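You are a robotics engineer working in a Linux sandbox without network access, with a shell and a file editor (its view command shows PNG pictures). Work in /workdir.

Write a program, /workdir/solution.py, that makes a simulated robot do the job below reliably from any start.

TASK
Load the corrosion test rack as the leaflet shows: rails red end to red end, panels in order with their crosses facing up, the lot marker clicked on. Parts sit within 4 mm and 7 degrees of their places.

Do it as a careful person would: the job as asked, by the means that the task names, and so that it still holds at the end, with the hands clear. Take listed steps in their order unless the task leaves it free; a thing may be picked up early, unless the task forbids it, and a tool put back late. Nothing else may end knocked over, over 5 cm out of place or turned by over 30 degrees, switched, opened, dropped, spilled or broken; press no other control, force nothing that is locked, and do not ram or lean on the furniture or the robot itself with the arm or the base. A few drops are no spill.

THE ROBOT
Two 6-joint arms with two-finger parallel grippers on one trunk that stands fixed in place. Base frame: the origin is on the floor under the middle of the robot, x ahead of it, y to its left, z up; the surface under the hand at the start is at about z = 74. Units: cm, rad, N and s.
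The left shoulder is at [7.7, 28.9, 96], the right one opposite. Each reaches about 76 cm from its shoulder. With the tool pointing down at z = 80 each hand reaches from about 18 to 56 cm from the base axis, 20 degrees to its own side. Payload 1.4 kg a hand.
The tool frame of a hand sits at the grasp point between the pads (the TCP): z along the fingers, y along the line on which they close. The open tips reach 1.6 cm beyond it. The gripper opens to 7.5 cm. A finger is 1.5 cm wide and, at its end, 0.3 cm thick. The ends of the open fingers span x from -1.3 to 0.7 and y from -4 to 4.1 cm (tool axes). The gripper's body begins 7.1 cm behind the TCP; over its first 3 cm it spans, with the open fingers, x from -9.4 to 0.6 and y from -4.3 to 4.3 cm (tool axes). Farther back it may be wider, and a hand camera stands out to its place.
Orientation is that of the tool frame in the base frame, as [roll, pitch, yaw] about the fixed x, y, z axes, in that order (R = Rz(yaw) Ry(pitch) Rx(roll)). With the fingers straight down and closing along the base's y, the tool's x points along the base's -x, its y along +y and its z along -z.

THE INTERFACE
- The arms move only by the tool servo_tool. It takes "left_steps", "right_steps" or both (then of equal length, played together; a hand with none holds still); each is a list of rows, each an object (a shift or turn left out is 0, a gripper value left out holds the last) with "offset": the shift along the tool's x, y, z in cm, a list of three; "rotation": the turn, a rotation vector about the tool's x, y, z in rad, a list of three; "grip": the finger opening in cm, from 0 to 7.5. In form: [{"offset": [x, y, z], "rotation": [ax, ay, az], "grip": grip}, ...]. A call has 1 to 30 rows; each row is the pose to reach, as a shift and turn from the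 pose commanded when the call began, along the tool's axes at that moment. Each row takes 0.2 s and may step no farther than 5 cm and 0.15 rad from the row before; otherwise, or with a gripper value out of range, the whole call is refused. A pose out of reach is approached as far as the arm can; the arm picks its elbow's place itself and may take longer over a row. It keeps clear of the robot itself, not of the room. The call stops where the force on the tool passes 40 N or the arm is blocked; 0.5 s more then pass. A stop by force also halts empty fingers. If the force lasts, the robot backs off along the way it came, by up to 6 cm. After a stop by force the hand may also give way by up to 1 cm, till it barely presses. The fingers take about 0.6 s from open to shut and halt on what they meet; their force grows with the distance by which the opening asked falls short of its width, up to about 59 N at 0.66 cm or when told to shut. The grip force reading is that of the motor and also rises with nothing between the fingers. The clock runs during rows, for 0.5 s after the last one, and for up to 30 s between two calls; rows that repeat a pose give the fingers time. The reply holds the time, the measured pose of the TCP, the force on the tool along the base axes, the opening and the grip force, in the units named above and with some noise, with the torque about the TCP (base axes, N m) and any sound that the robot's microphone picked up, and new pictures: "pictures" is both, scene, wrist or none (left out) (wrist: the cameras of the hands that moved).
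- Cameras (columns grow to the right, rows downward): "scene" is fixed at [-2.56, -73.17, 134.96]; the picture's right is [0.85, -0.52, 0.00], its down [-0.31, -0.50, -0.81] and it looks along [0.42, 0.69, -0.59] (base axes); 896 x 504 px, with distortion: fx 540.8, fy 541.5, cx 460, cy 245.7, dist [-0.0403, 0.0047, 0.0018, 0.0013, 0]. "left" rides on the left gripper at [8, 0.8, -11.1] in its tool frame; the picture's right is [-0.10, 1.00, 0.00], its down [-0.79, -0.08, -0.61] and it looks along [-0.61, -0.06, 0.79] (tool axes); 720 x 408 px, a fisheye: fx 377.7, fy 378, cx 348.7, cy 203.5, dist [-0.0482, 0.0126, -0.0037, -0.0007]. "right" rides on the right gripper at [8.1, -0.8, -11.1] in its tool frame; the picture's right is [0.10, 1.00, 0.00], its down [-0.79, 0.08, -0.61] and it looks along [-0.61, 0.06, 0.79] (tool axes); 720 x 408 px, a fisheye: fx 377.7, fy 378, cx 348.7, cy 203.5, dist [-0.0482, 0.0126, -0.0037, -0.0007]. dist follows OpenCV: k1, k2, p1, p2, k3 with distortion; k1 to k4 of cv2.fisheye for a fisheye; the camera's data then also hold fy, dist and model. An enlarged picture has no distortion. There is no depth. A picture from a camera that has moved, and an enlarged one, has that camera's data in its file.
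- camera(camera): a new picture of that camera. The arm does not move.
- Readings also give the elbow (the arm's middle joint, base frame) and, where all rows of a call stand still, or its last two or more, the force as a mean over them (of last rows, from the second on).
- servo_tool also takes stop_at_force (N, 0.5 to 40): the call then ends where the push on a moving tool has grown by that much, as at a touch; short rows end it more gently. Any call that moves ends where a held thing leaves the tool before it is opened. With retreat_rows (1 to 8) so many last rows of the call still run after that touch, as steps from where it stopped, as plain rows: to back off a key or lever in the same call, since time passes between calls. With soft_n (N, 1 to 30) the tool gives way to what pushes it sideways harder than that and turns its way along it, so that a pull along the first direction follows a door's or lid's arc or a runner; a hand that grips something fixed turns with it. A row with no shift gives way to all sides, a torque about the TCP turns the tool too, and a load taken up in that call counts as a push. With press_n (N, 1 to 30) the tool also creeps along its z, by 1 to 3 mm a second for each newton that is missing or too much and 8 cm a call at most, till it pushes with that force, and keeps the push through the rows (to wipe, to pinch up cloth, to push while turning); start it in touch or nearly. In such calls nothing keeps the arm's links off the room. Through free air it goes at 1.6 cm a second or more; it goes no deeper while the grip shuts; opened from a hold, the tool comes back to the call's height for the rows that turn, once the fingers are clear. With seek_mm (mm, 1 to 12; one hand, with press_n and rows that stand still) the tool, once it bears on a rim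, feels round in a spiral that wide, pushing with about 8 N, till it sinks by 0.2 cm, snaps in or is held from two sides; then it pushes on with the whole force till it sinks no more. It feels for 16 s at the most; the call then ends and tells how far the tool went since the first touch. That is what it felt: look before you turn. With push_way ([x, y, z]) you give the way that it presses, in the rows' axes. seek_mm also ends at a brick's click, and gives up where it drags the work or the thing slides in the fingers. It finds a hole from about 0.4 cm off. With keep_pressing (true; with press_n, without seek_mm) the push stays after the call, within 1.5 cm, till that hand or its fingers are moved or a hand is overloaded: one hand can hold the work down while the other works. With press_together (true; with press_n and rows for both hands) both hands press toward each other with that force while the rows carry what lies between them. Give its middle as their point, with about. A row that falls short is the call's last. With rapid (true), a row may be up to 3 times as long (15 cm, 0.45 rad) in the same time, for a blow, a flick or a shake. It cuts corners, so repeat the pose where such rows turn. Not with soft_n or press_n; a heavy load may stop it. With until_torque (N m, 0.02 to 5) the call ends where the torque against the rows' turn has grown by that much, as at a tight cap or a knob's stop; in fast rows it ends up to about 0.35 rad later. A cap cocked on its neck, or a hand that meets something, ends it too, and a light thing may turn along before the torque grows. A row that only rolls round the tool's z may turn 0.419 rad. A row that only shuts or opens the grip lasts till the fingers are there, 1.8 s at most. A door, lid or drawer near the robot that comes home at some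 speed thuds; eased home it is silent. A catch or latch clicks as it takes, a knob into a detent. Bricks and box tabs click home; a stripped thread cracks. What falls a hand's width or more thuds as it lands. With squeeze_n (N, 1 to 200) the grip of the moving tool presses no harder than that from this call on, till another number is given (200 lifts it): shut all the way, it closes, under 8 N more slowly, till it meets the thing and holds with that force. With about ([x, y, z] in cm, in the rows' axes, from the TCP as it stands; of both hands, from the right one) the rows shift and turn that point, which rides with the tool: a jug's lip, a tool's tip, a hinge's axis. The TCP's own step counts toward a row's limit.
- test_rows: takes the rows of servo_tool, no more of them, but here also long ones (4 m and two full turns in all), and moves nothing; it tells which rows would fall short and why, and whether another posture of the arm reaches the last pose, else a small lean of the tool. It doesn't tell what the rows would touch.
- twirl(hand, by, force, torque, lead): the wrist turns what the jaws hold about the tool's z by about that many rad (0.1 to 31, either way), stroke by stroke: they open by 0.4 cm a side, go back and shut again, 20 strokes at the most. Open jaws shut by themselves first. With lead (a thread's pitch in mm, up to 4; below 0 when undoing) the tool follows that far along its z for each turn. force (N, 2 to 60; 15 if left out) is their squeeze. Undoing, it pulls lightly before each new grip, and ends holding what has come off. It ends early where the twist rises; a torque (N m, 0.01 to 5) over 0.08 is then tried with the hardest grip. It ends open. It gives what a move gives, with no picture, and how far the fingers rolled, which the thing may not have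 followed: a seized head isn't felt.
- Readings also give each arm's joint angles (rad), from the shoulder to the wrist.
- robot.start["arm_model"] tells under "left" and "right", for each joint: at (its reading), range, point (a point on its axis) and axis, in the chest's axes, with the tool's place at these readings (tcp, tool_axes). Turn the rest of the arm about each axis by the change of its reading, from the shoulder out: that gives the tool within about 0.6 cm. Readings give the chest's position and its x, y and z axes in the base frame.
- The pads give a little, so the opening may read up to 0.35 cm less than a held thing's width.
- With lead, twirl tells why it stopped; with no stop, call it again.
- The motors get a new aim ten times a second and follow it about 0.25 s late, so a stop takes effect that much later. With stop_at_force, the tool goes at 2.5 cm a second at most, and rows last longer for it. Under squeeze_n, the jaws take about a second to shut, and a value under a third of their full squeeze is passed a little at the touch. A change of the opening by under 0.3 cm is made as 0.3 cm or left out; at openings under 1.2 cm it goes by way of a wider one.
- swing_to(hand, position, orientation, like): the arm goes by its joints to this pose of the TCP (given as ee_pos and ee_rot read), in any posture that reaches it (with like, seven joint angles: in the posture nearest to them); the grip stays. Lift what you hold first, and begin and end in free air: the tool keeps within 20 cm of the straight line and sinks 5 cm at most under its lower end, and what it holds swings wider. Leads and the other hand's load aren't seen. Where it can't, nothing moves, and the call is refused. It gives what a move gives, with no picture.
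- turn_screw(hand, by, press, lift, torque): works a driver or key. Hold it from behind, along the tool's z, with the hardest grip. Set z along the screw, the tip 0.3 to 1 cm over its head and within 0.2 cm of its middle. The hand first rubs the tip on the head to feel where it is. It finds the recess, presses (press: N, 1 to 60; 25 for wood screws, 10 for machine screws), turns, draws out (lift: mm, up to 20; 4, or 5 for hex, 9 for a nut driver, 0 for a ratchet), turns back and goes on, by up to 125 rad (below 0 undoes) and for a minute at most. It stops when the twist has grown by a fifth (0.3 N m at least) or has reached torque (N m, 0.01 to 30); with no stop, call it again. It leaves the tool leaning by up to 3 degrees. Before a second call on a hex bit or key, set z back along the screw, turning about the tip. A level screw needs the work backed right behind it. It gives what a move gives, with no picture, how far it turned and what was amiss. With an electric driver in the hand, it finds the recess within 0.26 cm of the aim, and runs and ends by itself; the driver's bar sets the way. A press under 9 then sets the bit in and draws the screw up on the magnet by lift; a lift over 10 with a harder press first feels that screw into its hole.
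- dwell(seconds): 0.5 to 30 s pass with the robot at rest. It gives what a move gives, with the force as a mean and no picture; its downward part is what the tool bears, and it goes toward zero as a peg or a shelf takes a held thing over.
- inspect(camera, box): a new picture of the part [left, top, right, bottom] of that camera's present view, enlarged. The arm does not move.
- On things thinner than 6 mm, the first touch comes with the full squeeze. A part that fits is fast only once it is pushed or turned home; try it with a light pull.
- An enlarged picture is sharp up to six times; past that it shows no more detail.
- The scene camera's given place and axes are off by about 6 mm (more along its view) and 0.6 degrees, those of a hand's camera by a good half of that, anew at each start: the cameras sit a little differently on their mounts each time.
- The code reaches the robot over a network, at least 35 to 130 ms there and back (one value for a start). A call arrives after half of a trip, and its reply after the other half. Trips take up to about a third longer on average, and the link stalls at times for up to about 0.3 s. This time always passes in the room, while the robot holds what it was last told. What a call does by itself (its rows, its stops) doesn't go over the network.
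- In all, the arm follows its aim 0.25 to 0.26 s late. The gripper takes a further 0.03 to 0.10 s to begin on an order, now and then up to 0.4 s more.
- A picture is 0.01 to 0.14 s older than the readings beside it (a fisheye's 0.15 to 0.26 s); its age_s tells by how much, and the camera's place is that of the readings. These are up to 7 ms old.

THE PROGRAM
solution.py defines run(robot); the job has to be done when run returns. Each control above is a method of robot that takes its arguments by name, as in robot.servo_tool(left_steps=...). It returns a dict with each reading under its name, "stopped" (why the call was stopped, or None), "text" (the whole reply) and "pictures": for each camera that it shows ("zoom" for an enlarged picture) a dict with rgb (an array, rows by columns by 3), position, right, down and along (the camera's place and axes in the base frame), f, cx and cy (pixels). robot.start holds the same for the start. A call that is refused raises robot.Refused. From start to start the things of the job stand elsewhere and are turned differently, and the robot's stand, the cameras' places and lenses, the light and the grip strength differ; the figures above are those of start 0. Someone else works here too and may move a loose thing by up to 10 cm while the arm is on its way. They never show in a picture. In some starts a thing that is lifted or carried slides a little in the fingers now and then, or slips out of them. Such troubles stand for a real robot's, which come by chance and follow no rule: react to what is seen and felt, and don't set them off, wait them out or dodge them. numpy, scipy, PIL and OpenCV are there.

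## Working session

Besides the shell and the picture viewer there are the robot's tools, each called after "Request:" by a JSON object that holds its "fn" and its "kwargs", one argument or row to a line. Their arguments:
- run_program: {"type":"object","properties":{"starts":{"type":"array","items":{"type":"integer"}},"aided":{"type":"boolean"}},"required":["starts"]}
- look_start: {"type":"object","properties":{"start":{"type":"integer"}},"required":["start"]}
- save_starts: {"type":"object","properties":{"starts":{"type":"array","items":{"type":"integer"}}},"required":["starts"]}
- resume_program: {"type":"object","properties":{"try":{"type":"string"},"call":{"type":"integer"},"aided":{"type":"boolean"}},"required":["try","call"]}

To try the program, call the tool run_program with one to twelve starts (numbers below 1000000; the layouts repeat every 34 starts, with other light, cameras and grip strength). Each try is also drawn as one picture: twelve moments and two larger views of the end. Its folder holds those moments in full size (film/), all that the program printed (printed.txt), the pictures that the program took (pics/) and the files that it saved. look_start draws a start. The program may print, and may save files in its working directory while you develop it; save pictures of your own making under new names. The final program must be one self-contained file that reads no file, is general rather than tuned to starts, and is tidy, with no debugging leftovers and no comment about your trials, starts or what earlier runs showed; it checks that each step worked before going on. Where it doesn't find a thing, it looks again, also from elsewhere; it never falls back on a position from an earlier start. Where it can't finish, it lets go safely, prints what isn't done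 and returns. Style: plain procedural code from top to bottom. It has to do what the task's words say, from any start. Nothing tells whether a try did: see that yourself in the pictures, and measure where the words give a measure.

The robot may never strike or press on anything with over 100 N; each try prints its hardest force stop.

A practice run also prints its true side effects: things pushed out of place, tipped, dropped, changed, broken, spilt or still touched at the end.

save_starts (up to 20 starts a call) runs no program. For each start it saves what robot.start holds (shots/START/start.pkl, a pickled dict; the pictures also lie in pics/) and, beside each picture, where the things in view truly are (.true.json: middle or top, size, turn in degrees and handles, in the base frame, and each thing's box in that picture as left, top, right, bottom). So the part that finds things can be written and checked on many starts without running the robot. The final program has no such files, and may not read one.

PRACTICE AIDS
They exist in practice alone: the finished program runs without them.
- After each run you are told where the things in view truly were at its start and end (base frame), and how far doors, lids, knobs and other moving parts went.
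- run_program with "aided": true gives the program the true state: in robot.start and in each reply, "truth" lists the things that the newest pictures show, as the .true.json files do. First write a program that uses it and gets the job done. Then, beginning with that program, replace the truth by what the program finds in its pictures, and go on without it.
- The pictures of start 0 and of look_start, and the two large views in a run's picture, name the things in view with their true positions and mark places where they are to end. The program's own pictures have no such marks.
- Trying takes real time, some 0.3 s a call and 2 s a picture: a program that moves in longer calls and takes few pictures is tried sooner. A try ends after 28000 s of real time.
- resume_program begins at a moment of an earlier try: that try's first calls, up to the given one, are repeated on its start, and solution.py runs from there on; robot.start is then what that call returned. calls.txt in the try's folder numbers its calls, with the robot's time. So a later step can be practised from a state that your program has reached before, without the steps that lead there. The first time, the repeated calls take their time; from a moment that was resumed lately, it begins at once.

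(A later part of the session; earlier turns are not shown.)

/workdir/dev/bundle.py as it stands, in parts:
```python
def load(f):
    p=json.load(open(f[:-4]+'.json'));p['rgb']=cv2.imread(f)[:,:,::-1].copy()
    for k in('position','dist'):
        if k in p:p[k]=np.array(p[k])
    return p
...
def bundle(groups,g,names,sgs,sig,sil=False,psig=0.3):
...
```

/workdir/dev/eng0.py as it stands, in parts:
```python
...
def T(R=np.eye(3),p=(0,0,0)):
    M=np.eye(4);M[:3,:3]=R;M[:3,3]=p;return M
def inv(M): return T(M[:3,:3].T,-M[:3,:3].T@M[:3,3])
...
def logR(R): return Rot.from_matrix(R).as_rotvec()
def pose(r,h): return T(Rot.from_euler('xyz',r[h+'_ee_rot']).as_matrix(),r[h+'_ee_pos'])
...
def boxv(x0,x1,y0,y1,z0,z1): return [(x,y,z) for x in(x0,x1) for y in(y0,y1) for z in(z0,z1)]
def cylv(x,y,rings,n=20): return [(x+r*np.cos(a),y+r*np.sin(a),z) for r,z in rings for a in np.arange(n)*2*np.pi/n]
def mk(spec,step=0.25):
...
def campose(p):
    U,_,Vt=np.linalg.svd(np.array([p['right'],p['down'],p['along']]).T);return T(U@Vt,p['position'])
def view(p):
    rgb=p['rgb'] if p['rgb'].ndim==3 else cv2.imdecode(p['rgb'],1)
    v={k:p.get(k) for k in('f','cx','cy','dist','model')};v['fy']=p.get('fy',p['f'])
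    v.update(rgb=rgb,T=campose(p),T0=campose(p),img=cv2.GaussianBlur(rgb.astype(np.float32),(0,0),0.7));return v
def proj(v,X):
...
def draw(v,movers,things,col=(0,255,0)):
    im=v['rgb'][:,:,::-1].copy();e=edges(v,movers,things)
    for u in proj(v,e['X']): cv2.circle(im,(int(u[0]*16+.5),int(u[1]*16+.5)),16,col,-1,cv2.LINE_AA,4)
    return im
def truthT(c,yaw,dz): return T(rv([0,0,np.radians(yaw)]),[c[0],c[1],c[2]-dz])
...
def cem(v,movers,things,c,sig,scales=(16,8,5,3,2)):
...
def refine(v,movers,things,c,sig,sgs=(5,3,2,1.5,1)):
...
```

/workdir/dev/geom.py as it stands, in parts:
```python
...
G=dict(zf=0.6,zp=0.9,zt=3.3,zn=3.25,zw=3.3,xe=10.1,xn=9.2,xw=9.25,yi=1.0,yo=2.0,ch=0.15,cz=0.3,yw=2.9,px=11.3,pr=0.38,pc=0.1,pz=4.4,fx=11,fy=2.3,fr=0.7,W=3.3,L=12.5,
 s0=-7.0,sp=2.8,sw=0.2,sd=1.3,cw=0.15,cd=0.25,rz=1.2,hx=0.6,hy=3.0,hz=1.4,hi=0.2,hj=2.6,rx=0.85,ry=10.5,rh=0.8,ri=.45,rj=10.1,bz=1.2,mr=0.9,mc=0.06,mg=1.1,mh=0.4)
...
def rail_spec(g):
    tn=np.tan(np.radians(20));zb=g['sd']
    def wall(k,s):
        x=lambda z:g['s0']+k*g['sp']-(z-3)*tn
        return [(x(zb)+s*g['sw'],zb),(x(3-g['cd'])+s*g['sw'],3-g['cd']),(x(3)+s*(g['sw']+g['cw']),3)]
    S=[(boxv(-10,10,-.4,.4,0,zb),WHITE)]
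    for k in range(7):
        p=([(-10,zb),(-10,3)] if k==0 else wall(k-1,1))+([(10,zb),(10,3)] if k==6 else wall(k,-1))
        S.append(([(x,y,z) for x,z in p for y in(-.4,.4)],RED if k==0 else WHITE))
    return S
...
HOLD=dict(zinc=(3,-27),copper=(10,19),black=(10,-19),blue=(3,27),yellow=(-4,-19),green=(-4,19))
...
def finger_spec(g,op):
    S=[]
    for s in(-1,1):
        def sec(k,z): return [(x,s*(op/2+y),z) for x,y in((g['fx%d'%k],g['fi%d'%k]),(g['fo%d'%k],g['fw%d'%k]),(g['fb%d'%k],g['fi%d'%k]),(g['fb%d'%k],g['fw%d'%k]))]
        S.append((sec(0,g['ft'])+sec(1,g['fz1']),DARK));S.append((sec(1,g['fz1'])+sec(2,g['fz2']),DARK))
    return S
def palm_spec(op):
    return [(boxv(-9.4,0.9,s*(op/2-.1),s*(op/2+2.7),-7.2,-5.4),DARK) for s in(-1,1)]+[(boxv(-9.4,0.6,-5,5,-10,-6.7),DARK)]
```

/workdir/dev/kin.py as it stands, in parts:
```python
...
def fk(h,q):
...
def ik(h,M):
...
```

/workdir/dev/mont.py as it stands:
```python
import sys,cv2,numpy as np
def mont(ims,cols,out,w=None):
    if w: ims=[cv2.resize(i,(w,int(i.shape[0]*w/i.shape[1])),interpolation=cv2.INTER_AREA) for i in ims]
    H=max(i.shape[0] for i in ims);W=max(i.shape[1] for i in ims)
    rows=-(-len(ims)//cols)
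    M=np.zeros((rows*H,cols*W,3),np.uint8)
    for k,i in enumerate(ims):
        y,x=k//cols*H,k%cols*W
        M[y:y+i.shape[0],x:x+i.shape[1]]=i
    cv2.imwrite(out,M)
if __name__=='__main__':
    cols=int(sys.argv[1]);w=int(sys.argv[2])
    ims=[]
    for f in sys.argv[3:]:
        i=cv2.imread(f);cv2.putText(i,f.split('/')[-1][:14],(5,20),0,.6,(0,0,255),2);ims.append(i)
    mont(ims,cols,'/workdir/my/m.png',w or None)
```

View /workdir/my/m.png

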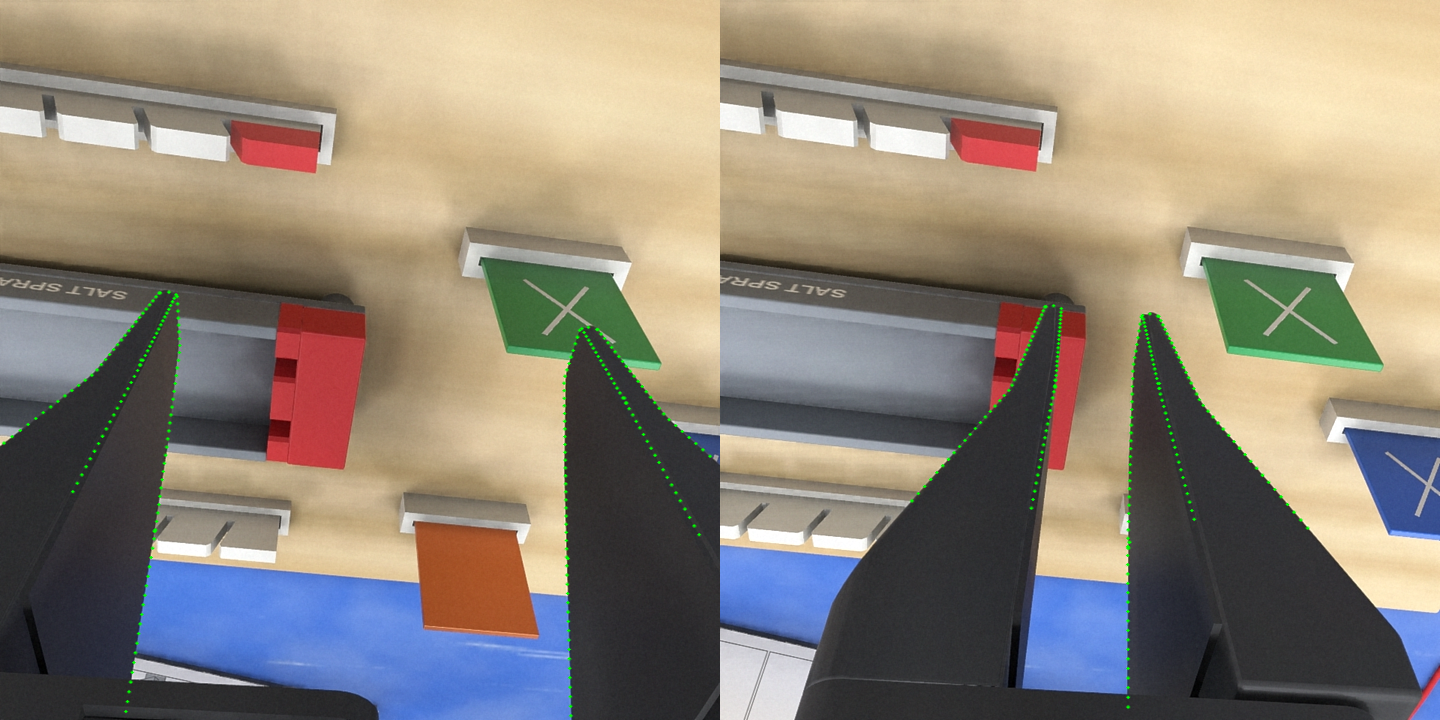

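```bash
cd /workdir; cat >> dev/geom.py <<'E'
G.update(ft=1.462,fx0=0.538,fx1=0.7,fx2=0.6,fw0=0.290,fw1=0.744,fw2=2.502,fz1=-1.243,fi1=0.063,fi0=0,fi2=0.450,fo1=0.584,fo2=0.609,fb0=-0.671,fb1=-2.927,fb2=-7.240)
E
cat > dev/cal4.py <<'E'
exec(open('dev/eng0.py').read());exec(open('dev/geom.py').read());exec(open('dev/bundle.py').read());exec(open('dev/kin.py').read())
from mont import mont
MC={}
def md(spec,g):
    k=(spec,tuple(g.values()))
    if k not in MC:MC[k]=mk(spec(g))
    return MC[k]
def world(g,bx,by,rails=True):
    L=[(board_spec,T(np.eye(3),[bx,by,75.2])),(base_spec,truthT([bx+2,by,75.2],-90,0)),(rail_spec,truthT([bx-7.5,by,75.2],-90,0))]
    if rails:L.append((rail_spec,truthT([bx+11.5,by,75.2],90,0)))
    L+=[(panel_spec,T(np.eye(3),[bx+x,by+y,75.2])) for x,y in HOLD.values()]
    return [dict(m=md(s,g),T=M,spec=s) for s,M in L]
def hand(op):
    if op not in MC:MC[op]=(mk(finger_spec(G,op)),mk(palm_spec(op)))
    return MC[op]
def truemount(st,h):
    v=view(st['pictures'][h]);v['T']=inv(pose(st,h))@v['T'];F=[dict(m=hand(7.5)[0],T=np.eye(4))];c=v['T'][:3,3];sig=[.25,.25,.25,.003,.003,.003]
    v['T']=inv(cem(v,F,F,c,sig,(8,5,3,2)))@v['T'];v['T']=inv(refine(v,F,F,c,sig,(2,1.5,1))[0])@v['T'];return v['T']
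if __name__=='__main__':
  OUT=[]
  for run,s,b,rails in(('006_start14',14,(44.5,-14),1),('006_start25',25,(44.5,-14),1),('004_start26',26,(34.5,-9),1),('005_start29',29,(39.5,-9),0)):
    st=pickle.load(open(f'shots/{s}/start.pkl','rb'));M0=inv(pose(st,'right'))@campose(st['pictures']['right']);M1=truemount(st,'right')
    W=world(G,*b,rails);k=0
    for f in sorted(glob.glob(f'runs/{run}/pics/*.png'))[3:]:
        if 'right' in f:
            v=view(load(f));tool=v['T']@inv(M0);v['T']=tool@M1
            op=([7.5,4,1.5,0]+[3]*99)[k] if run<'007' and run>'006' else 1.5 if (s==26 and k==1) else 7.5;k+=1
            Hd=[dict(m=m,T=tool) for m in hand(op)];c=tool[:3,3]-10*tool[:3,2]
            best=None
            for rep in range(2):
                sig=np.array([.6,.6,.6,.04,.04,.04])/(1+2*rep)
                D=inv(cem(v,W,W+Hd,c,sig,(12,8,5,3,2)[rep*2:]));v['T']=D@v['T'];Hd=[dict(t,T=D@t['T']) for t in Hd]
            D,sc=refine(v,W,W+Hd,c,sig,(3,2,1.5,1));v['T']=inv(D)@v['T']
            tt=v['T']@inv(M1)
            print(s,f[-13:],round(sc,2),tt[:3,3]-tool[:3,3],np.degrees(logR(tt[:3,:3]@tool[:3,:3].T)).round(1),ik('right',tool)[0].round(2),np.degrees(ik('right',tt)[0]-ik('right',tool)[0]).round(1))
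            OUT.append(dict(s=s,b=b,rails=rails,fs=[f],T=v['T'],T0=v['T0'],sc=sc,op=op,tool=tool,M1=M1))
        elif 'zoom' in f and OUT and OUT[-1]['s']==s and np.abs(campose(load(f))-OUT[-1]['T0']).max()<.05 and load(f)['f']>500:OUT[-1]['fs'].append(f)
  pickle.dump(OUT,open('my/fix.pkl','wb'))
E
time python3 dev/cal4.py > my/cal4.txt; head -32 my/cal4.txt; awk '{printf "%s:%s ",$1,$3}' my/cal4.txt
```

```text
14 005_right.png 0.67 [-0.175  0.088 -0.01 ] [ 1.3  0.9 -0.8] [0.48 0.47 1.48 1.19 1.57 0.48] [-0.5 -0.1  0.4 -0.1 -1.6  0.2]
14 008_right.png 0.67 [-0.175  0.089 -0.029] [ 1.4  0.9 -0.8] [0.48 0.47 1.48 1.19 1.57 0.48] [-0.5 -0.1  0.4 -0.1 -1.6  0.2]
14 011_right.png 0.68 [-0.164  0.063 -0.053] [ 1.4  0.9 -0.8] [0.48 0.47 1.47 1.19 1.57 0.48] [-0.6 -0.2  0.6 -0.3 -1.6  0.2]
14 015_right.png 0.68 [-0.171  0.07  -0.055] [ 1.4  0.8 -0.8] [0.48 0.47 1.47 1.19 1.57 0.48] [-0.6 -0.2  0.6 -0.3 -1.6  0.2]
14 020_right.png 0.69 [0.224 0.169 0.421] [ 2.1 -1.4 -0.5] [-0.59  0.05  2.42  0.67  0.98  1.21] [-0.6  0.2  0.2 -0.4 -2.5 -0.1]
14 022_right.png 0.67 [-0.223 -0.212 -0.202] [ 0.9  1.6 -0.5] [0.84 0.49 1.51 1.01 1.72 0.55] [-0.7 -0.2  0.8 -0.2 -1.7  0. ]
14 025_right.png 0.65 [ 0.005 -0.095 -0.291] [ 2.2 -0.2 -0.1] [ 0.25  0.37  1.89  0.65  1.95 -1.92] [-0.9 -0.5  0.8 -1.1 -2.3 -0.3]
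14 027_right.png 0.62 [ 0.117 -0.286 -0.038] [ 1.1  0.5 -0.8] [ 0.5   0.71  1.29  1.14  1.13 -0.75] [-0.9 -0.3  0.8 -0.6 -1.2 -0.1]
14 030_right.png 0.71 [ 0.052 -0.287 -0.576] [ 0.5  1.1 -0.6] [ 1.    0.77  1.09  1.16  1.88 -0.98] [-0.7 -0.1  1.1 -0.8 -1.3  0.1]
14 034_right.png 0.69 [-0.306 -0.117 -0.001] [1.6 0.5 0.1] [0.36 0.5  1.61 0.68 1.41 0.97] [-0.6 -0.6  1.3 -0.8 -1.8 -0.2]
14 036_right.png 0.64 [-0.083  0.1   -0.14 ] [ 1.8  0.7 -1.2] [0.38 0.39 1.79 0.96 1.76 0.85] [-0.9  0.1  0.3 -0.3 -2.   0.4]
14 038_right.png 0.64 [0.304 0.102 0.401] [ 2.4 -0.5 -1.4] [-0.06  0.54  1.52  1.35  1.29  1.47] [-0.9 -0.2  0.1 -0.3 -2.5 -0.1]
14 041_right.png 0.67 [-0.294  0.113 -0.332] [ 1.7  1.3 -0.3] [0.61 0.08 2.07 0.77 2.03 1.5 ] [-0.7 -0.1  0.6 -0.3 -2.2  0.2]
14 045_right.png 0.65 [0.107 0.184 0.083] [ 1.6 -0.5 -0.9] [ 0.18  0.55  1.39  1.27  1.24 -1.4 ] [-0.4 -0.5  0.6 -1.  -1.5  0.4]
14 047_right.png 0.62 [-0.102 -0.43  -0.521] [1.3 0.8 0.6] [ 0.8   0.11  2.13  0.5   1.68 -0.32] [-1.3 -0.7  2.  -1.8 -2.  -1.1]
14 049_right.png 0.61 [-0.175 -0.062 -0.465] [ 1.1  0.5 -1.1] [ 0.73  0.67  1.4   1.24  1.9  -0.19] [-0.5 -0.3  1.1 -1.1 -1.3  0.4]
14 053_right.png 0.69 [-0.099  0.446  0.02 ] [ 2.5 -0.  -0.5] [ 0.06 -0.02  2.16  0.91  1.74  1.66] [-0.6 -0.3  0.5 -0.3 -2.5  0.2]
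14 055_right.png 0.68 [-0.122  0.418 -0.01 ] [ 2.5 -0.  -0.6] [ 0.07 -0.03  2.17  0.9   1.74  1.66] [-0.6 -0.4  0.6 -0.4 -2.5  0.2]
14 057_right.png 0.69 [-0.08   0.289 -0.011] [ 2.5 -0.1 -0.8] [ 0.08 -0.03  2.17  0.9   1.74  1.67] [-0.9 -0.3  0.6 -0.5 -2.5  0.1]
14 059_right.png 0.67 [-0.092  0.424 -0.009] [ 2.5 -0.1 -0.5] [ 0.05 -0.02  2.16  0.91  1.73  1.65] [-0.7 -0.3  0.6 -0.5 -2.5  0.1]
14 062_right.png 0.68 [-0.079  0.303  0.024] [ 2.5 -0.  -0.8] [ 0.06 -0.01  2.15  0.91  1.73  1.65] [-0.9 -0.3  0.4 -0.3 -2.5  0.1]
14 064_right.png 0.68 [-0.094  0.328  0.007] [ 2.6 -0.  -0.8] [ 0.07 -0.04  2.18  0.9   1.74  1.66] [-0.9 -0.3  0.5 -0.3 -2.5  0.1]
14 066_right.png 0.69 [-0.14   0.455  0.014] [ 2.4 -0.1 -0.6] [ 0.06 -0.03  2.16  0.92  1.74  1.65] [-0.5 -0.4  0.6 -0.3 -2.4  0.3]
14 068_right.png 0.68 [-0.084  0.402  0.047] [ 2.6 -0.1 -0.6] [ 0.06 -0.03  2.18  0.89  1.74  1.65] [-0.7 -0.3  0.4 -0.3 -2.6  0.1]
14 071_right.png 0.63 [0.166 0.078 0.284] [ 2.4  0.3 -1.1] [0.25 0.61 1.42 1.3  1.37 1.53] [-0.9 -0.1  0.3 -0.3 -2.4 -0.2]
14 073_right.png 0.63 [0.172 0.06  0.236] [ 2.2  0.2 -1.3] [0.25 0.63 1.41 1.3  1.37 1.53] [-0.9 -0.3  0.5 -0.6 -2.2 -0.1]
14 075_right.png 0.63 [ 0.224 -0.063  0.23 ] [ 2.3  0.3 -1.3] [0.26 0.62 1.42 1.3  1.36 1.52] [-1.1 -0.1  0.4 -0.5 -2.3 -0.2]
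14 077_right.png 0.62 [0.149 0.108 0.242] [ 2.4  0.3 -1.1] [0.25 0.62 1.42 1.3  1.37 1.52] [-0.9 -0.1  0.4 -0.4 -2.4 -0.3]
14 079_right.png 0.62 [ 0.184 -0.008  0.23 ] [ 2.3  0.3 -1.3] [0.25 0.62 1.41 1.3  1.37 1.52] [-1.  -0.2  0.5 -0.5 -2.3 -0.1]
14 082_right.png 0.62 [0.18  0.023 0.182] [ 2.1  0.2 -1.4] [0.25 0.61 1.44 1.3  1.37 1.52] [-0.9 -0.3  0.6 -0.7 -2.1  0.1]
14 084_right.png 0.63 [ 0.242 -0.003  0.257] [ 2.2  0.1 -1.4] [0.25 0.62 1.41 1.32 1.37 1.52] [-1.  -0.2  0.4 -0.6 -2.2 -0.1]
14 086_right.png 0.63 [ 0.133 -0.047  0.178] [ 2.3  0.3 -1.3] [0.25 0.62 1.44 1.29 1.37 1.53] [-1.1 -0.3  0.7 -0.6 -2.3 -0.2]
14:0.67 14:0.67 14:0.68 14:0.68 14:0.69 14:0.67 14:0.65 14:0.62 14:0.71 14:0.69 14:0.64 14:0.64 14:0.67 14:0.65 14:0.62 14:0.61 14:0.69 14:0.68 14:0.69 14:0.67 14:0.68 14:0.68 14:0.69 14:0.68 14:0.63 14:0.63 14:0.63 14:0.62 14:0.62 14:0.62 14:0.63 14:0.63 25:0.63 25:0.64 25:0.66 25:0.66 25:0.61 25:0.61 25:0.63 25:0.63 25:0.68 25:0.66 25:0.63 25:0.62 25:0.61 25:0.61 25:0.65 25:0.67 25:0.63 25:0.62 25:0.63 25:0.62 25:0.62 25:0.62 25:0.63 25:0.62 25:0.62 25:0.61 25:0.61 25:0.6 25:0.62 25:0.6 25:0.62 25:0.6 26:0.67 26:0.64 26:0.63 26:0.64 26:0.6 26:0.6 26:0.63 26:0.61 26:0.6 26:0.65 29:0.63 29:0.64 29:0.58 29:0.79 29:0.7 
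real	1m4.765s
user	1m1.466s
sys	0m3.432s
```

```bash
cd /workdir; cat > dev/cal5.py <<'E'
__name__='x'
exec(open('dev/cal4.py').read())
OUT=pickle.load(open('my/fix.pkl','rb'));groups=[]
for i,o in enumerate(OUT):
    if len(o['fs'])==1 and i%2:continue
    vs=[view(load(f)) for f in o['fs']]
    for v in vs:v['T']=o['T'].copy()
    def make(g,o=o,vs=vs):
        W=world(g,*o['b'],o['rails']);return W,W+[dict(m=m,T=vs[0]['T']@inv(o['M1'])) for m in hand(o['op'])]
    groups.append(dict(views=vs,make=make))
vs=[view(load(f'runs/003_start26/pics/{i:03d}_zoom.png')) for i in(5,6,7,8,9,11)]
W=world(G,34.5,-9);v=vs[0];c=v['T'][:3,3];sig=[.5,.5,.5,.012,.012,.012]
v['T']=inv(cem(v,W,W,c,sig))@v['T'];v['T']=inv(refine(v,W,W,c,sig)[0])@v['T']
for u in vs:u['T']=v['T'].copy()
groups.append(dict(views=vs,make=lambda g:(world(g,34.5,-9),)*2))
G0=dict(G);G0.update(zn=3.3,zt=3.31,zw=3.32)
names='zf zp zt zn zw xe xn xw yi yo ch cz yw px pr pc pz fx fy fr W L s0 sp sw sd cw cd hx hy hz hi hj rx ry rh ri rj bz'.split()
g=bundle(groups,G0,names,[4,3,3,2,2,1.5,1.5,1,1,1,.8,.8],[1,1,1,.05,.05,.05])
pickle.dump(g,open('my/g.pkl','wb'))
ims=[]
for gr in groups[-6:-1]:
    mv,th=gr['make'](g)
    for v in gr['views'][1:3]:ims.append(draw(v,mv,th))
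mont(ims[:6],3,'my/m.png',640)
E
rm my/m.png; time python3 dev/cal5.py
```

```text
4 0.848; 3 0.841; 3 0.862; 2 0.823; 2 0.843; 1.5 0.81; 1.5 0.818; 1 0.745; 1 0.748; 1 0.75; 0.8 0.7; 0.8 0.702; 
zf=0.954(0.006), zp=1.545(0.005), zt=3.400(0.004), zn=3.345(0.005), zw=3.394(0.003), xe=10.071(0.004), xn=9.196(0.003), xw=9.175(0.005), yi=1.063(0.004), yo=1.937(0.004), ch=0.003(0.005), cz=0.061(0.012), yw=2.778(0.002), px=11.398(0.003), pr=0.397(0.003), pc=-0.002(0.005), pz=4.334(0.006), fx=11.159(0.013), fy=2.603(0.021), fr=0.512(0.017), W=3.276(0.002), L=12.470(0.003), s0=-7.371(0.004), sp=2.894(0.001), sw=0.197(0.002), sd=1.348(0.006), cw=0.003(0.004), cd=0.576(0.032), hx=0.703(0.002), hy=3.102(0.003), hz=1.420(0.004), hi=0.178(0.004), hj=2.558(0.013), rx=0.881(0.002), ry=10.482(0.006), rh=0.724(0.005), ri=0.469(0.003), rj=10.068(0.013), bz=1.172(0.140)
real	0m24.221s
user	0m44.774s
sys	0m0.529s
```

View /workdir/my/m.png

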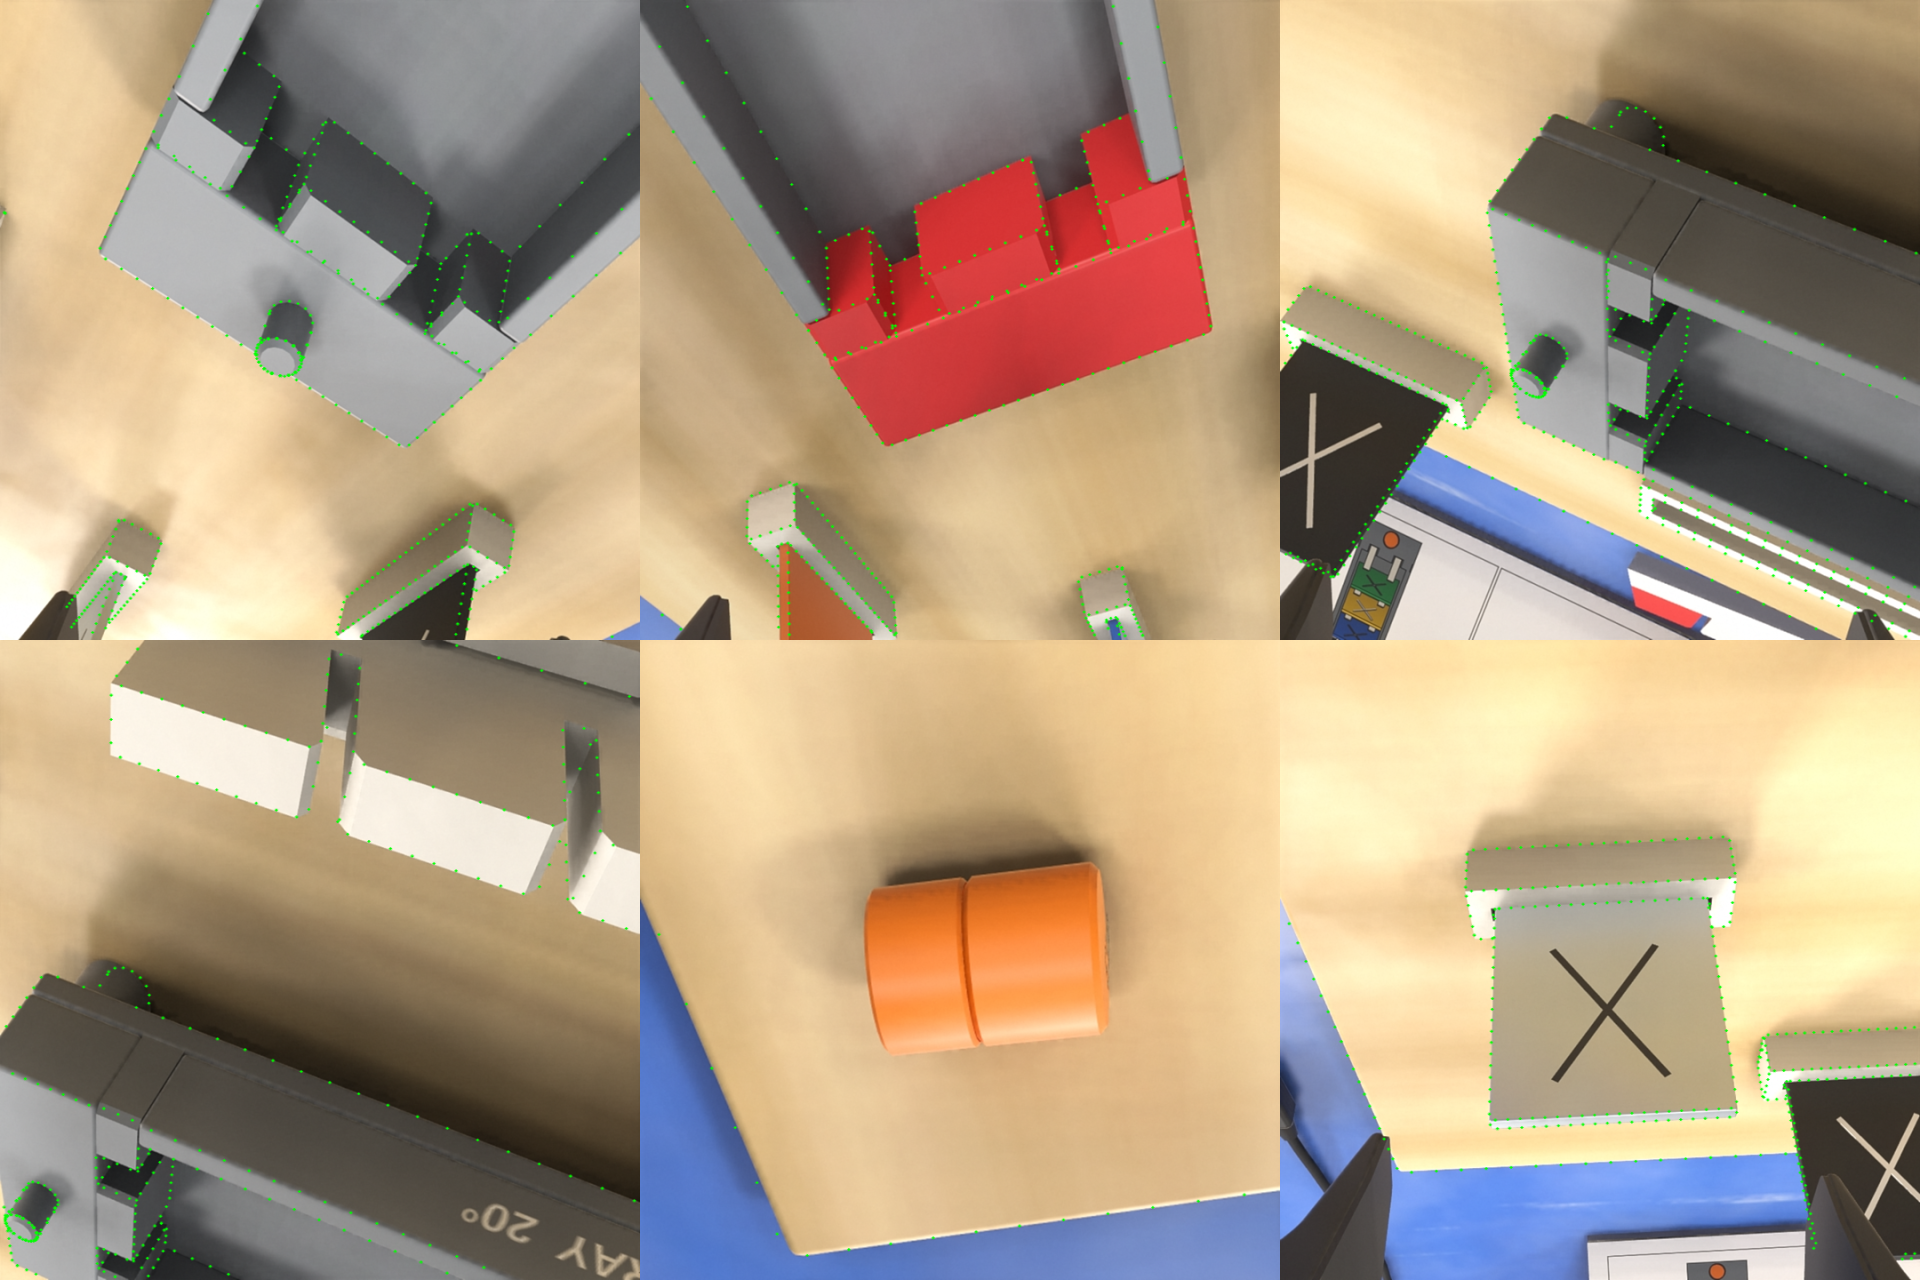

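```bash
cd /workdir; sed -i "s/tn=np.tan(np.radians(20))/tn=g['tn']/" dev/geom.py; cat >> dev/geom.py <<'E'
G.update(tn=0.364,zf=0.954,zp=1.545,zt=3.400,zn=3.39,zw=3.394,xe=10.071,xn=9.196,xw=9.175,yi=1.063,yo=1.937,ch=0.15,cz=0.16,yw=2.778,px=11.398,pr=0.397,pc=.1,pz=4.4,fx=11.3,fy=2.3,fr=0.8,W=3.276,L=12.470,s0=-7.371,sp=2.894,sw=0.197,sd=1.348,cw=0.15,cd=0.16,hx=0.703,hy=3.102,hz=1.420,hi=0.178,hj=2.558,rx=0.881,ry=10.482,rh=0.724,ri=0.469,rj=10.068)
E
sed -i "s/^G0=.*/G0=dict(G)/; s/^names=.*/names='zf zp zt zn zw xe xn xw yi yo ch yw px pr pz fx fy fr W L s0 sp sw sd cw tn hx hy hz rx ry rh'.split()/; s/\[4,3,3,2,2,1.5,1.5,1,1,1,.8,.8\]/[2,1.5,1.5,1,1,1,.8,.8]/" dev/cal5.py
cat >> dev/cal5.py <<'E'
k=0
for i,o in enumerate(OUT):
    if len(o['fs'])==1 and i%2:continue
    o['T']=groups[k]['views'][0]['T'];k+=1
E
python3 dev/cal5.py; python3 - <<'E'
import pickle
g=pickle.load(open('my/g.pkl','rb'))
open('dev/geom.py','a').write('G.update(%s)\n'%','.join(f'{k}={v:.3f}' for k,v in g.items()))
E
python3 dev/cal4.py > my/cal4.txt
cat > dev/cal6.py <<'E'
__name__='x'
exec(open('dev/cal4.py').read())
OUT=pickle.load(open('my/fix.pkl','rb'))
def jacq(h,q):
    M=fk(h,q)[0];J=[]
    for e in np.eye(6):
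        N=fk(h,q+1e-5*e)[0];J.append(np.r_[N[:3,3]-M[:3,3],logR(N[:3,:3]@M[:3,:3].T)]/1e-5)
    return np.array(J).T
for s in(14,25,26):
    O=[o for o in OUT if o['s']==s][3:19]
    for mode in('q','q+g','q+tool','q+g+tool','q+g+toolp','q+g+tool+w'):
        A=[];Y=[]
        for o in O:
            M=o['tool'];tt=o['T']@inv(o['M1']);q=ik('right',M)[0];J=jacq('right',q)
            y=np.r_[tt[:3,3]-M[:3,3],logR(tt[:3,:3]@M[:3,:3].T)]
            F=[J*0.03]
            if 'g' in mode:
                def U(q):
                    M,(sh,el,wr,W)=fk('right',q);return .5*el[2]+wr[2]+.7*(W+8*M[:3,2])[2]
                tau=np.array([(U(q+1e-5*e)-U(q))/1e-5 for e in np.eye(6)])
                F.append((J*tau/np.array([1,60,40,8,6,1]))[:,1:5]*0.02)
            if 'tool' in mode:F.append(np.vstack([np.zeros((3,3)),M[:3,:3]])*0.03);F.append(np.vstack([M[:3,:3],np.zeros((3,3))])*(0.5 if 'toolp' in mode else .05))
            if 'w' in mode:F.append(np.eye(6)[:,:3]*.5)
            A.append(np.hstack(F));Y.append(y)
        w=np.tile([10,10,10,250,250,250],len(O));A=np.vstack(A)*w[:,None];Y=np.concatenate(Y)*w
        x=np.linalg.solve(A.T@A+np.eye(A.shape[1]),A.T@Y);r=((Y-A@x)/w).reshape(-1,6)
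        print(s,mode.ljust(11),r[:,:3].std(0),np.degrees(r[:,3:].std(0)).round(2),x.round(1))
E
python3 dev/cal6.py
```

```text
2 0.795; 1.5 0.799; 1.5 0.817; 1 0.747; 1 0.753; 1 0.755; 0.8 0.706; 0.8 0.709; 
zf=0.951(0.006), zp=1.547(0.005), zt=3.398(0.004), zn=3.428(0.004), zw=3.391(0.003), xe=10.067(0.004), xn=9.186(0.002), xw=9.173(0.005), yi=1.063(0.003), yo=1.937(0.003), ch=0.136(0.005), yw=2.778(0.002), px=11.397(0.004), pr=0.400(0.003), pz=4.422(0.007), fx=11.426(0.010), fy=2.420(0.018), fr=0.767(0.015), W=3.275(0.002), L=12.467(0.003), s0=-7.364(0.004), sp=2.895(0.001), sw=0.199(0.002), sd=1.338(0.006), cw=0.001(0.003), tn=0.343(0.003), hx=0.704(0.002), hy=3.103(0.003), hz=1.418(0.004), rx=0.882(0.002), ry=10.480(0.006), rh=0.722(0.004)
14 q           [0.111 0.143 0.089] [0.45 0.31 0.16] [-0.5 -0.   0.1 -0.1 -1.2 -0. ]
14 q+g         [0.083 0.134 0.074] [0.44 0.3  0.16] [-0.5 -0.2 -0.2 -0.1 -1.2  0.  -0.2 -0.4 -0.6 -0.1]
14 q+tool      [0.075 0.098 0.088] [0.23 0.16 0.14] [-0.5 -0.   0.2 -0.3 -1.2 -0.3  0.2  0.2  0.3  2.2 -0.2 -1.2]
14 q+g+tool    [0.04  0.085 0.068] [0.21 0.11 0.14] [-0.5 -0.4 -0.1 -0.3 -1.2 -0.4 -0.4 -0.4 -0.7 -0.1  0.3  0.2  0.4  2.1 -0.3 -0.1]
14 q+g+toolp   [0.04  0.08  0.069] [0.21 0.1  0.14] [-0.5 -0.3 -0.1 -0.3 -1.2 -0.  -0.4 -0.4 -0.6 -0.1  0.2  0.2  0.   0.3 -0.1 -0. ]
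14 q+g+tool+w  [0.041 0.068 0.065] [0.2  0.11 0.14] [-0.4 -0.7  0.2 -0.2 -1.2 -0.3 -0.6 -0.3 -0.7 -0.1  0.3  0.2  0.4  1.7 -0.3 -0.7  0.4 -0.1 -0.2]
25 q           [0.085 0.111 0.08 ] [0.23 0.14 0.15] [ 0.6 -0.2  0.3 -0.3  1.4  1.8]
25 q+g         [0.089 0.109 0.051] [0.2  0.14 0.15] [ 0.6 -0.5  0.2 -0.3  1.4  1.8 -0.3 -0.2 -0.4 -0.1]
25 q+tool      [0.051 0.081 0.077] [0.23 0.15 0.15] [ 0.6 -0.2  0.3 -0.4  1.4  1.  -0.   0.   0.8 -0.4  0.1 -1.9]
25 q+g+tool    [0.054 0.08  0.055] [0.2  0.16 0.15] [ 0.6 -0.4 -0.1 -0.4  1.4  0.9 -0.3 -0.5 -0.5 -0.   0.  -0.   0.9 -0.5 -0.  -1.2]
25 q+g+toolp   [0.062 0.056 0.053] [0.2  0.15 0.15] [ 0.6 -0.2 -0.1 -0.6  1.4  0.9 -0.2 -0.7 -0.2  0.2 -0.  -0.   0.9 -0.1 -0.  -0.5]
25 q+g+tool+w  [0.042 0.083 0.051] [0.19 0.12 0.15] [ 0.4 -0.3 -0.3 -0.4  1.4  0.8 -0.3 -0.8 -0.4 -0.   0.  -0.   0.8 -0.4  0.  -0.9 -0.3  0.4  0.1]
26 q           [0.112 0.103 0.049] [0.28 0.16 0.11] [ 0.4  0.2 -0.2  0.1  1.5 -0.3]
26 q+g         [0.075 0.092 0.063] [0.25 0.1  0.11] [ 0.4  0.2 -0.5  0.2  1.5 -0.3  0.  -0.4 -1.   0.7]
26 q+tool      [0.112 0.091 0.055] [0.2  0.14 0.11] [ 0.3  0.3 -0.3  0.2  1.4 -0.   0.2 -0.1 -0.4 -1.   0.2 -0.4]
26 q+g+tool    [0.072 0.081 0.061] [0.17 0.11 0.12] [ 0.3  0.4 -0.6  0.4  1.4 -0.   0.1 -0.2 -0.9  0.7  0.2 -0.1 -0.5 -0.6  0.2 -0.2]
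26 q+g+toolp   [0.068 0.085 0.063] [0.17 0.09 0.12] [ 0.3  0.5 -0.5  0.3  1.4 -0.2  0.2 -0.4 -0.7  0.6  0.2 -0.1 -0.2 -0.2  0.1 -0.2]
26 q+g+tool+w  [0.037 0.058 0.036] [0.13 0.04 0.11] [ 0.4 -0.2 -0.1  0.1  1.5 -0.2 -0.1 -0.6 -0.8  0.3  0.2 -0.2 -0.2  0.2  0.  -0.   0.7  0.4  0. ]
```

```bash
cd /workdir; cat > dev/cal7.py <<'E'
__name__='x'
exec(open('dev/cal4.py').read())
OUT=pickle.load(open('my/fix.pkl','rb'))
for s in (14,25):
  O=[o for o in OUT if o['s']==s][16:24]
  for o,d in zip(O,[[0,0,0],[0,0,0],[0,.3,0],[0,-.3,0],[.3,0,0],[-.3,0,0],[0,0,.3],[0,0,-.3]]):
    print(s,d,'read',(o['tool']-O[1]['tool'])[:3,3].round(2),'true',((o['T']@inv(o['M1']))-(O[1]['T']@inv(o['M1'])))[:3,3].round(2))
# face-on warp of the zinc panel and the marker
o=[o for o in OUT if o['s']==29][-1];v=view(load(o['fs'][1]));v['T']=o['T']
y,z=np.meshgrid(np.arange(-3,3,.02),np.arange(8,-.5,-.02));X=np.stack([y*0+42.35,y-36,z+75.2],-1)
u=proj(v,X).astype(np.float32);a=cv2.remap(v['rgb'],u[...,0],u[...,1],1)[:,:,::-1]
m=(a.astype(int).sum(2)<250)&(np.abs(y)<2.3)&(z>1.6)&(z<7.3);print('cross y',y[m].min(),y[m].max(),'z',z[m].min(),z[m].max(),m.sum()*.0004)
ims=[a]
slab=mk([(boxv(-12,12,-40,40,87.9,91.9),DARK),(cylv(-6,0,[(2.5,92),(2.5,140)],12),DARK)])
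sheet=mk([([(x,y,z) for x in(-21,21) for y,z in((-9.65,0),(3.8,26.5),(3.9,26.45),(-9.55,0))],WHITE)])
for s,c,yaw in((0,[72.1,-8.9,74],-99),(22,[70.5,-10.4,74],-85),(29,[72.4,-16,74],-89)):
    v=view(pickle.load(open(f'shots/{s}/start.pkl','rb'))['pictures']['scene'])
    W=[dict(m=slab,T=np.eye(4)),dict(m=sheet,T=truthT(c,yaw,0))];ims.append(draw(v,W,W))
mont(ims,2,'my/m.png')
E
rm my/m.png; python3 dev/cal7.py
```

```text
14 [0, 0, 0] read [ 0.01 -0.04  0.  ] true [ 0.01 -0.   -0.01]
14 [0, 0, 0] read [0. 0. 0.] true [0. 0. 0.]
14 [0, 0.3, 0] read [ 0.06  0.31 -0.02] true [ 0.08  0.17 -0.04]
14 [0, -0.3, 0] read [ 0.15 -0.22  0.03] true [ 0.16 -0.19  0.  ]
14 [0.3, 0, 0] read [ 0.31 -0.06 -0.03] true [ 0.33 -0.16 -0.05]
14 [-0.3, 0, 0] read [-0.3   0.02 -0.16] true [-0.31 -0.07 -0.17]
14 [0, 0, 0.3] read [ 0.16 -0.04  0.36] true [ 0.14 -0.08  0.39]
14 [0, 0, -0.3] read [-0.06 -0.05 -0.3 ] true [-0.05 -0.08 -0.33]
25 [0, 0, 0] read [ 0.08 -0.1   0.11] true [ 0.08 -0.09  0.13]
25 [0, 0, 0] read [0. 0. 0.] true [0. 0. 0.]
25 [0, 0.3, 0] read [-0.19  0.22 -0.12] true [-0.17  0.14 -0.12]
25 [0, -0.3, 0] read [-0.05 -0.3  -0.09] true [-0.06 -0.22 -0.07]
25 [0.3, 0, 0] read [ 0.22 -0.09  0.04] true [ 0.24 -0.11  0.07]
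25 [-0.3, 0, 0] read [-0.47 -0.04 -0.14] true [-0.43 -0.11 -0.15]
25 [0, 0, 0.3] read [ 0.02 -0.09  0.38] true [ 0.03 -0.    0.37]
25 [0, 0, -0.3] read [-0.14 -0.05 -0.23] true [-0.12 -0.07 -0.19]
cross y -1.1799999999999984 1.2400000000000038 z 2.9000000000001087 6.660000000000029 1.2856
```

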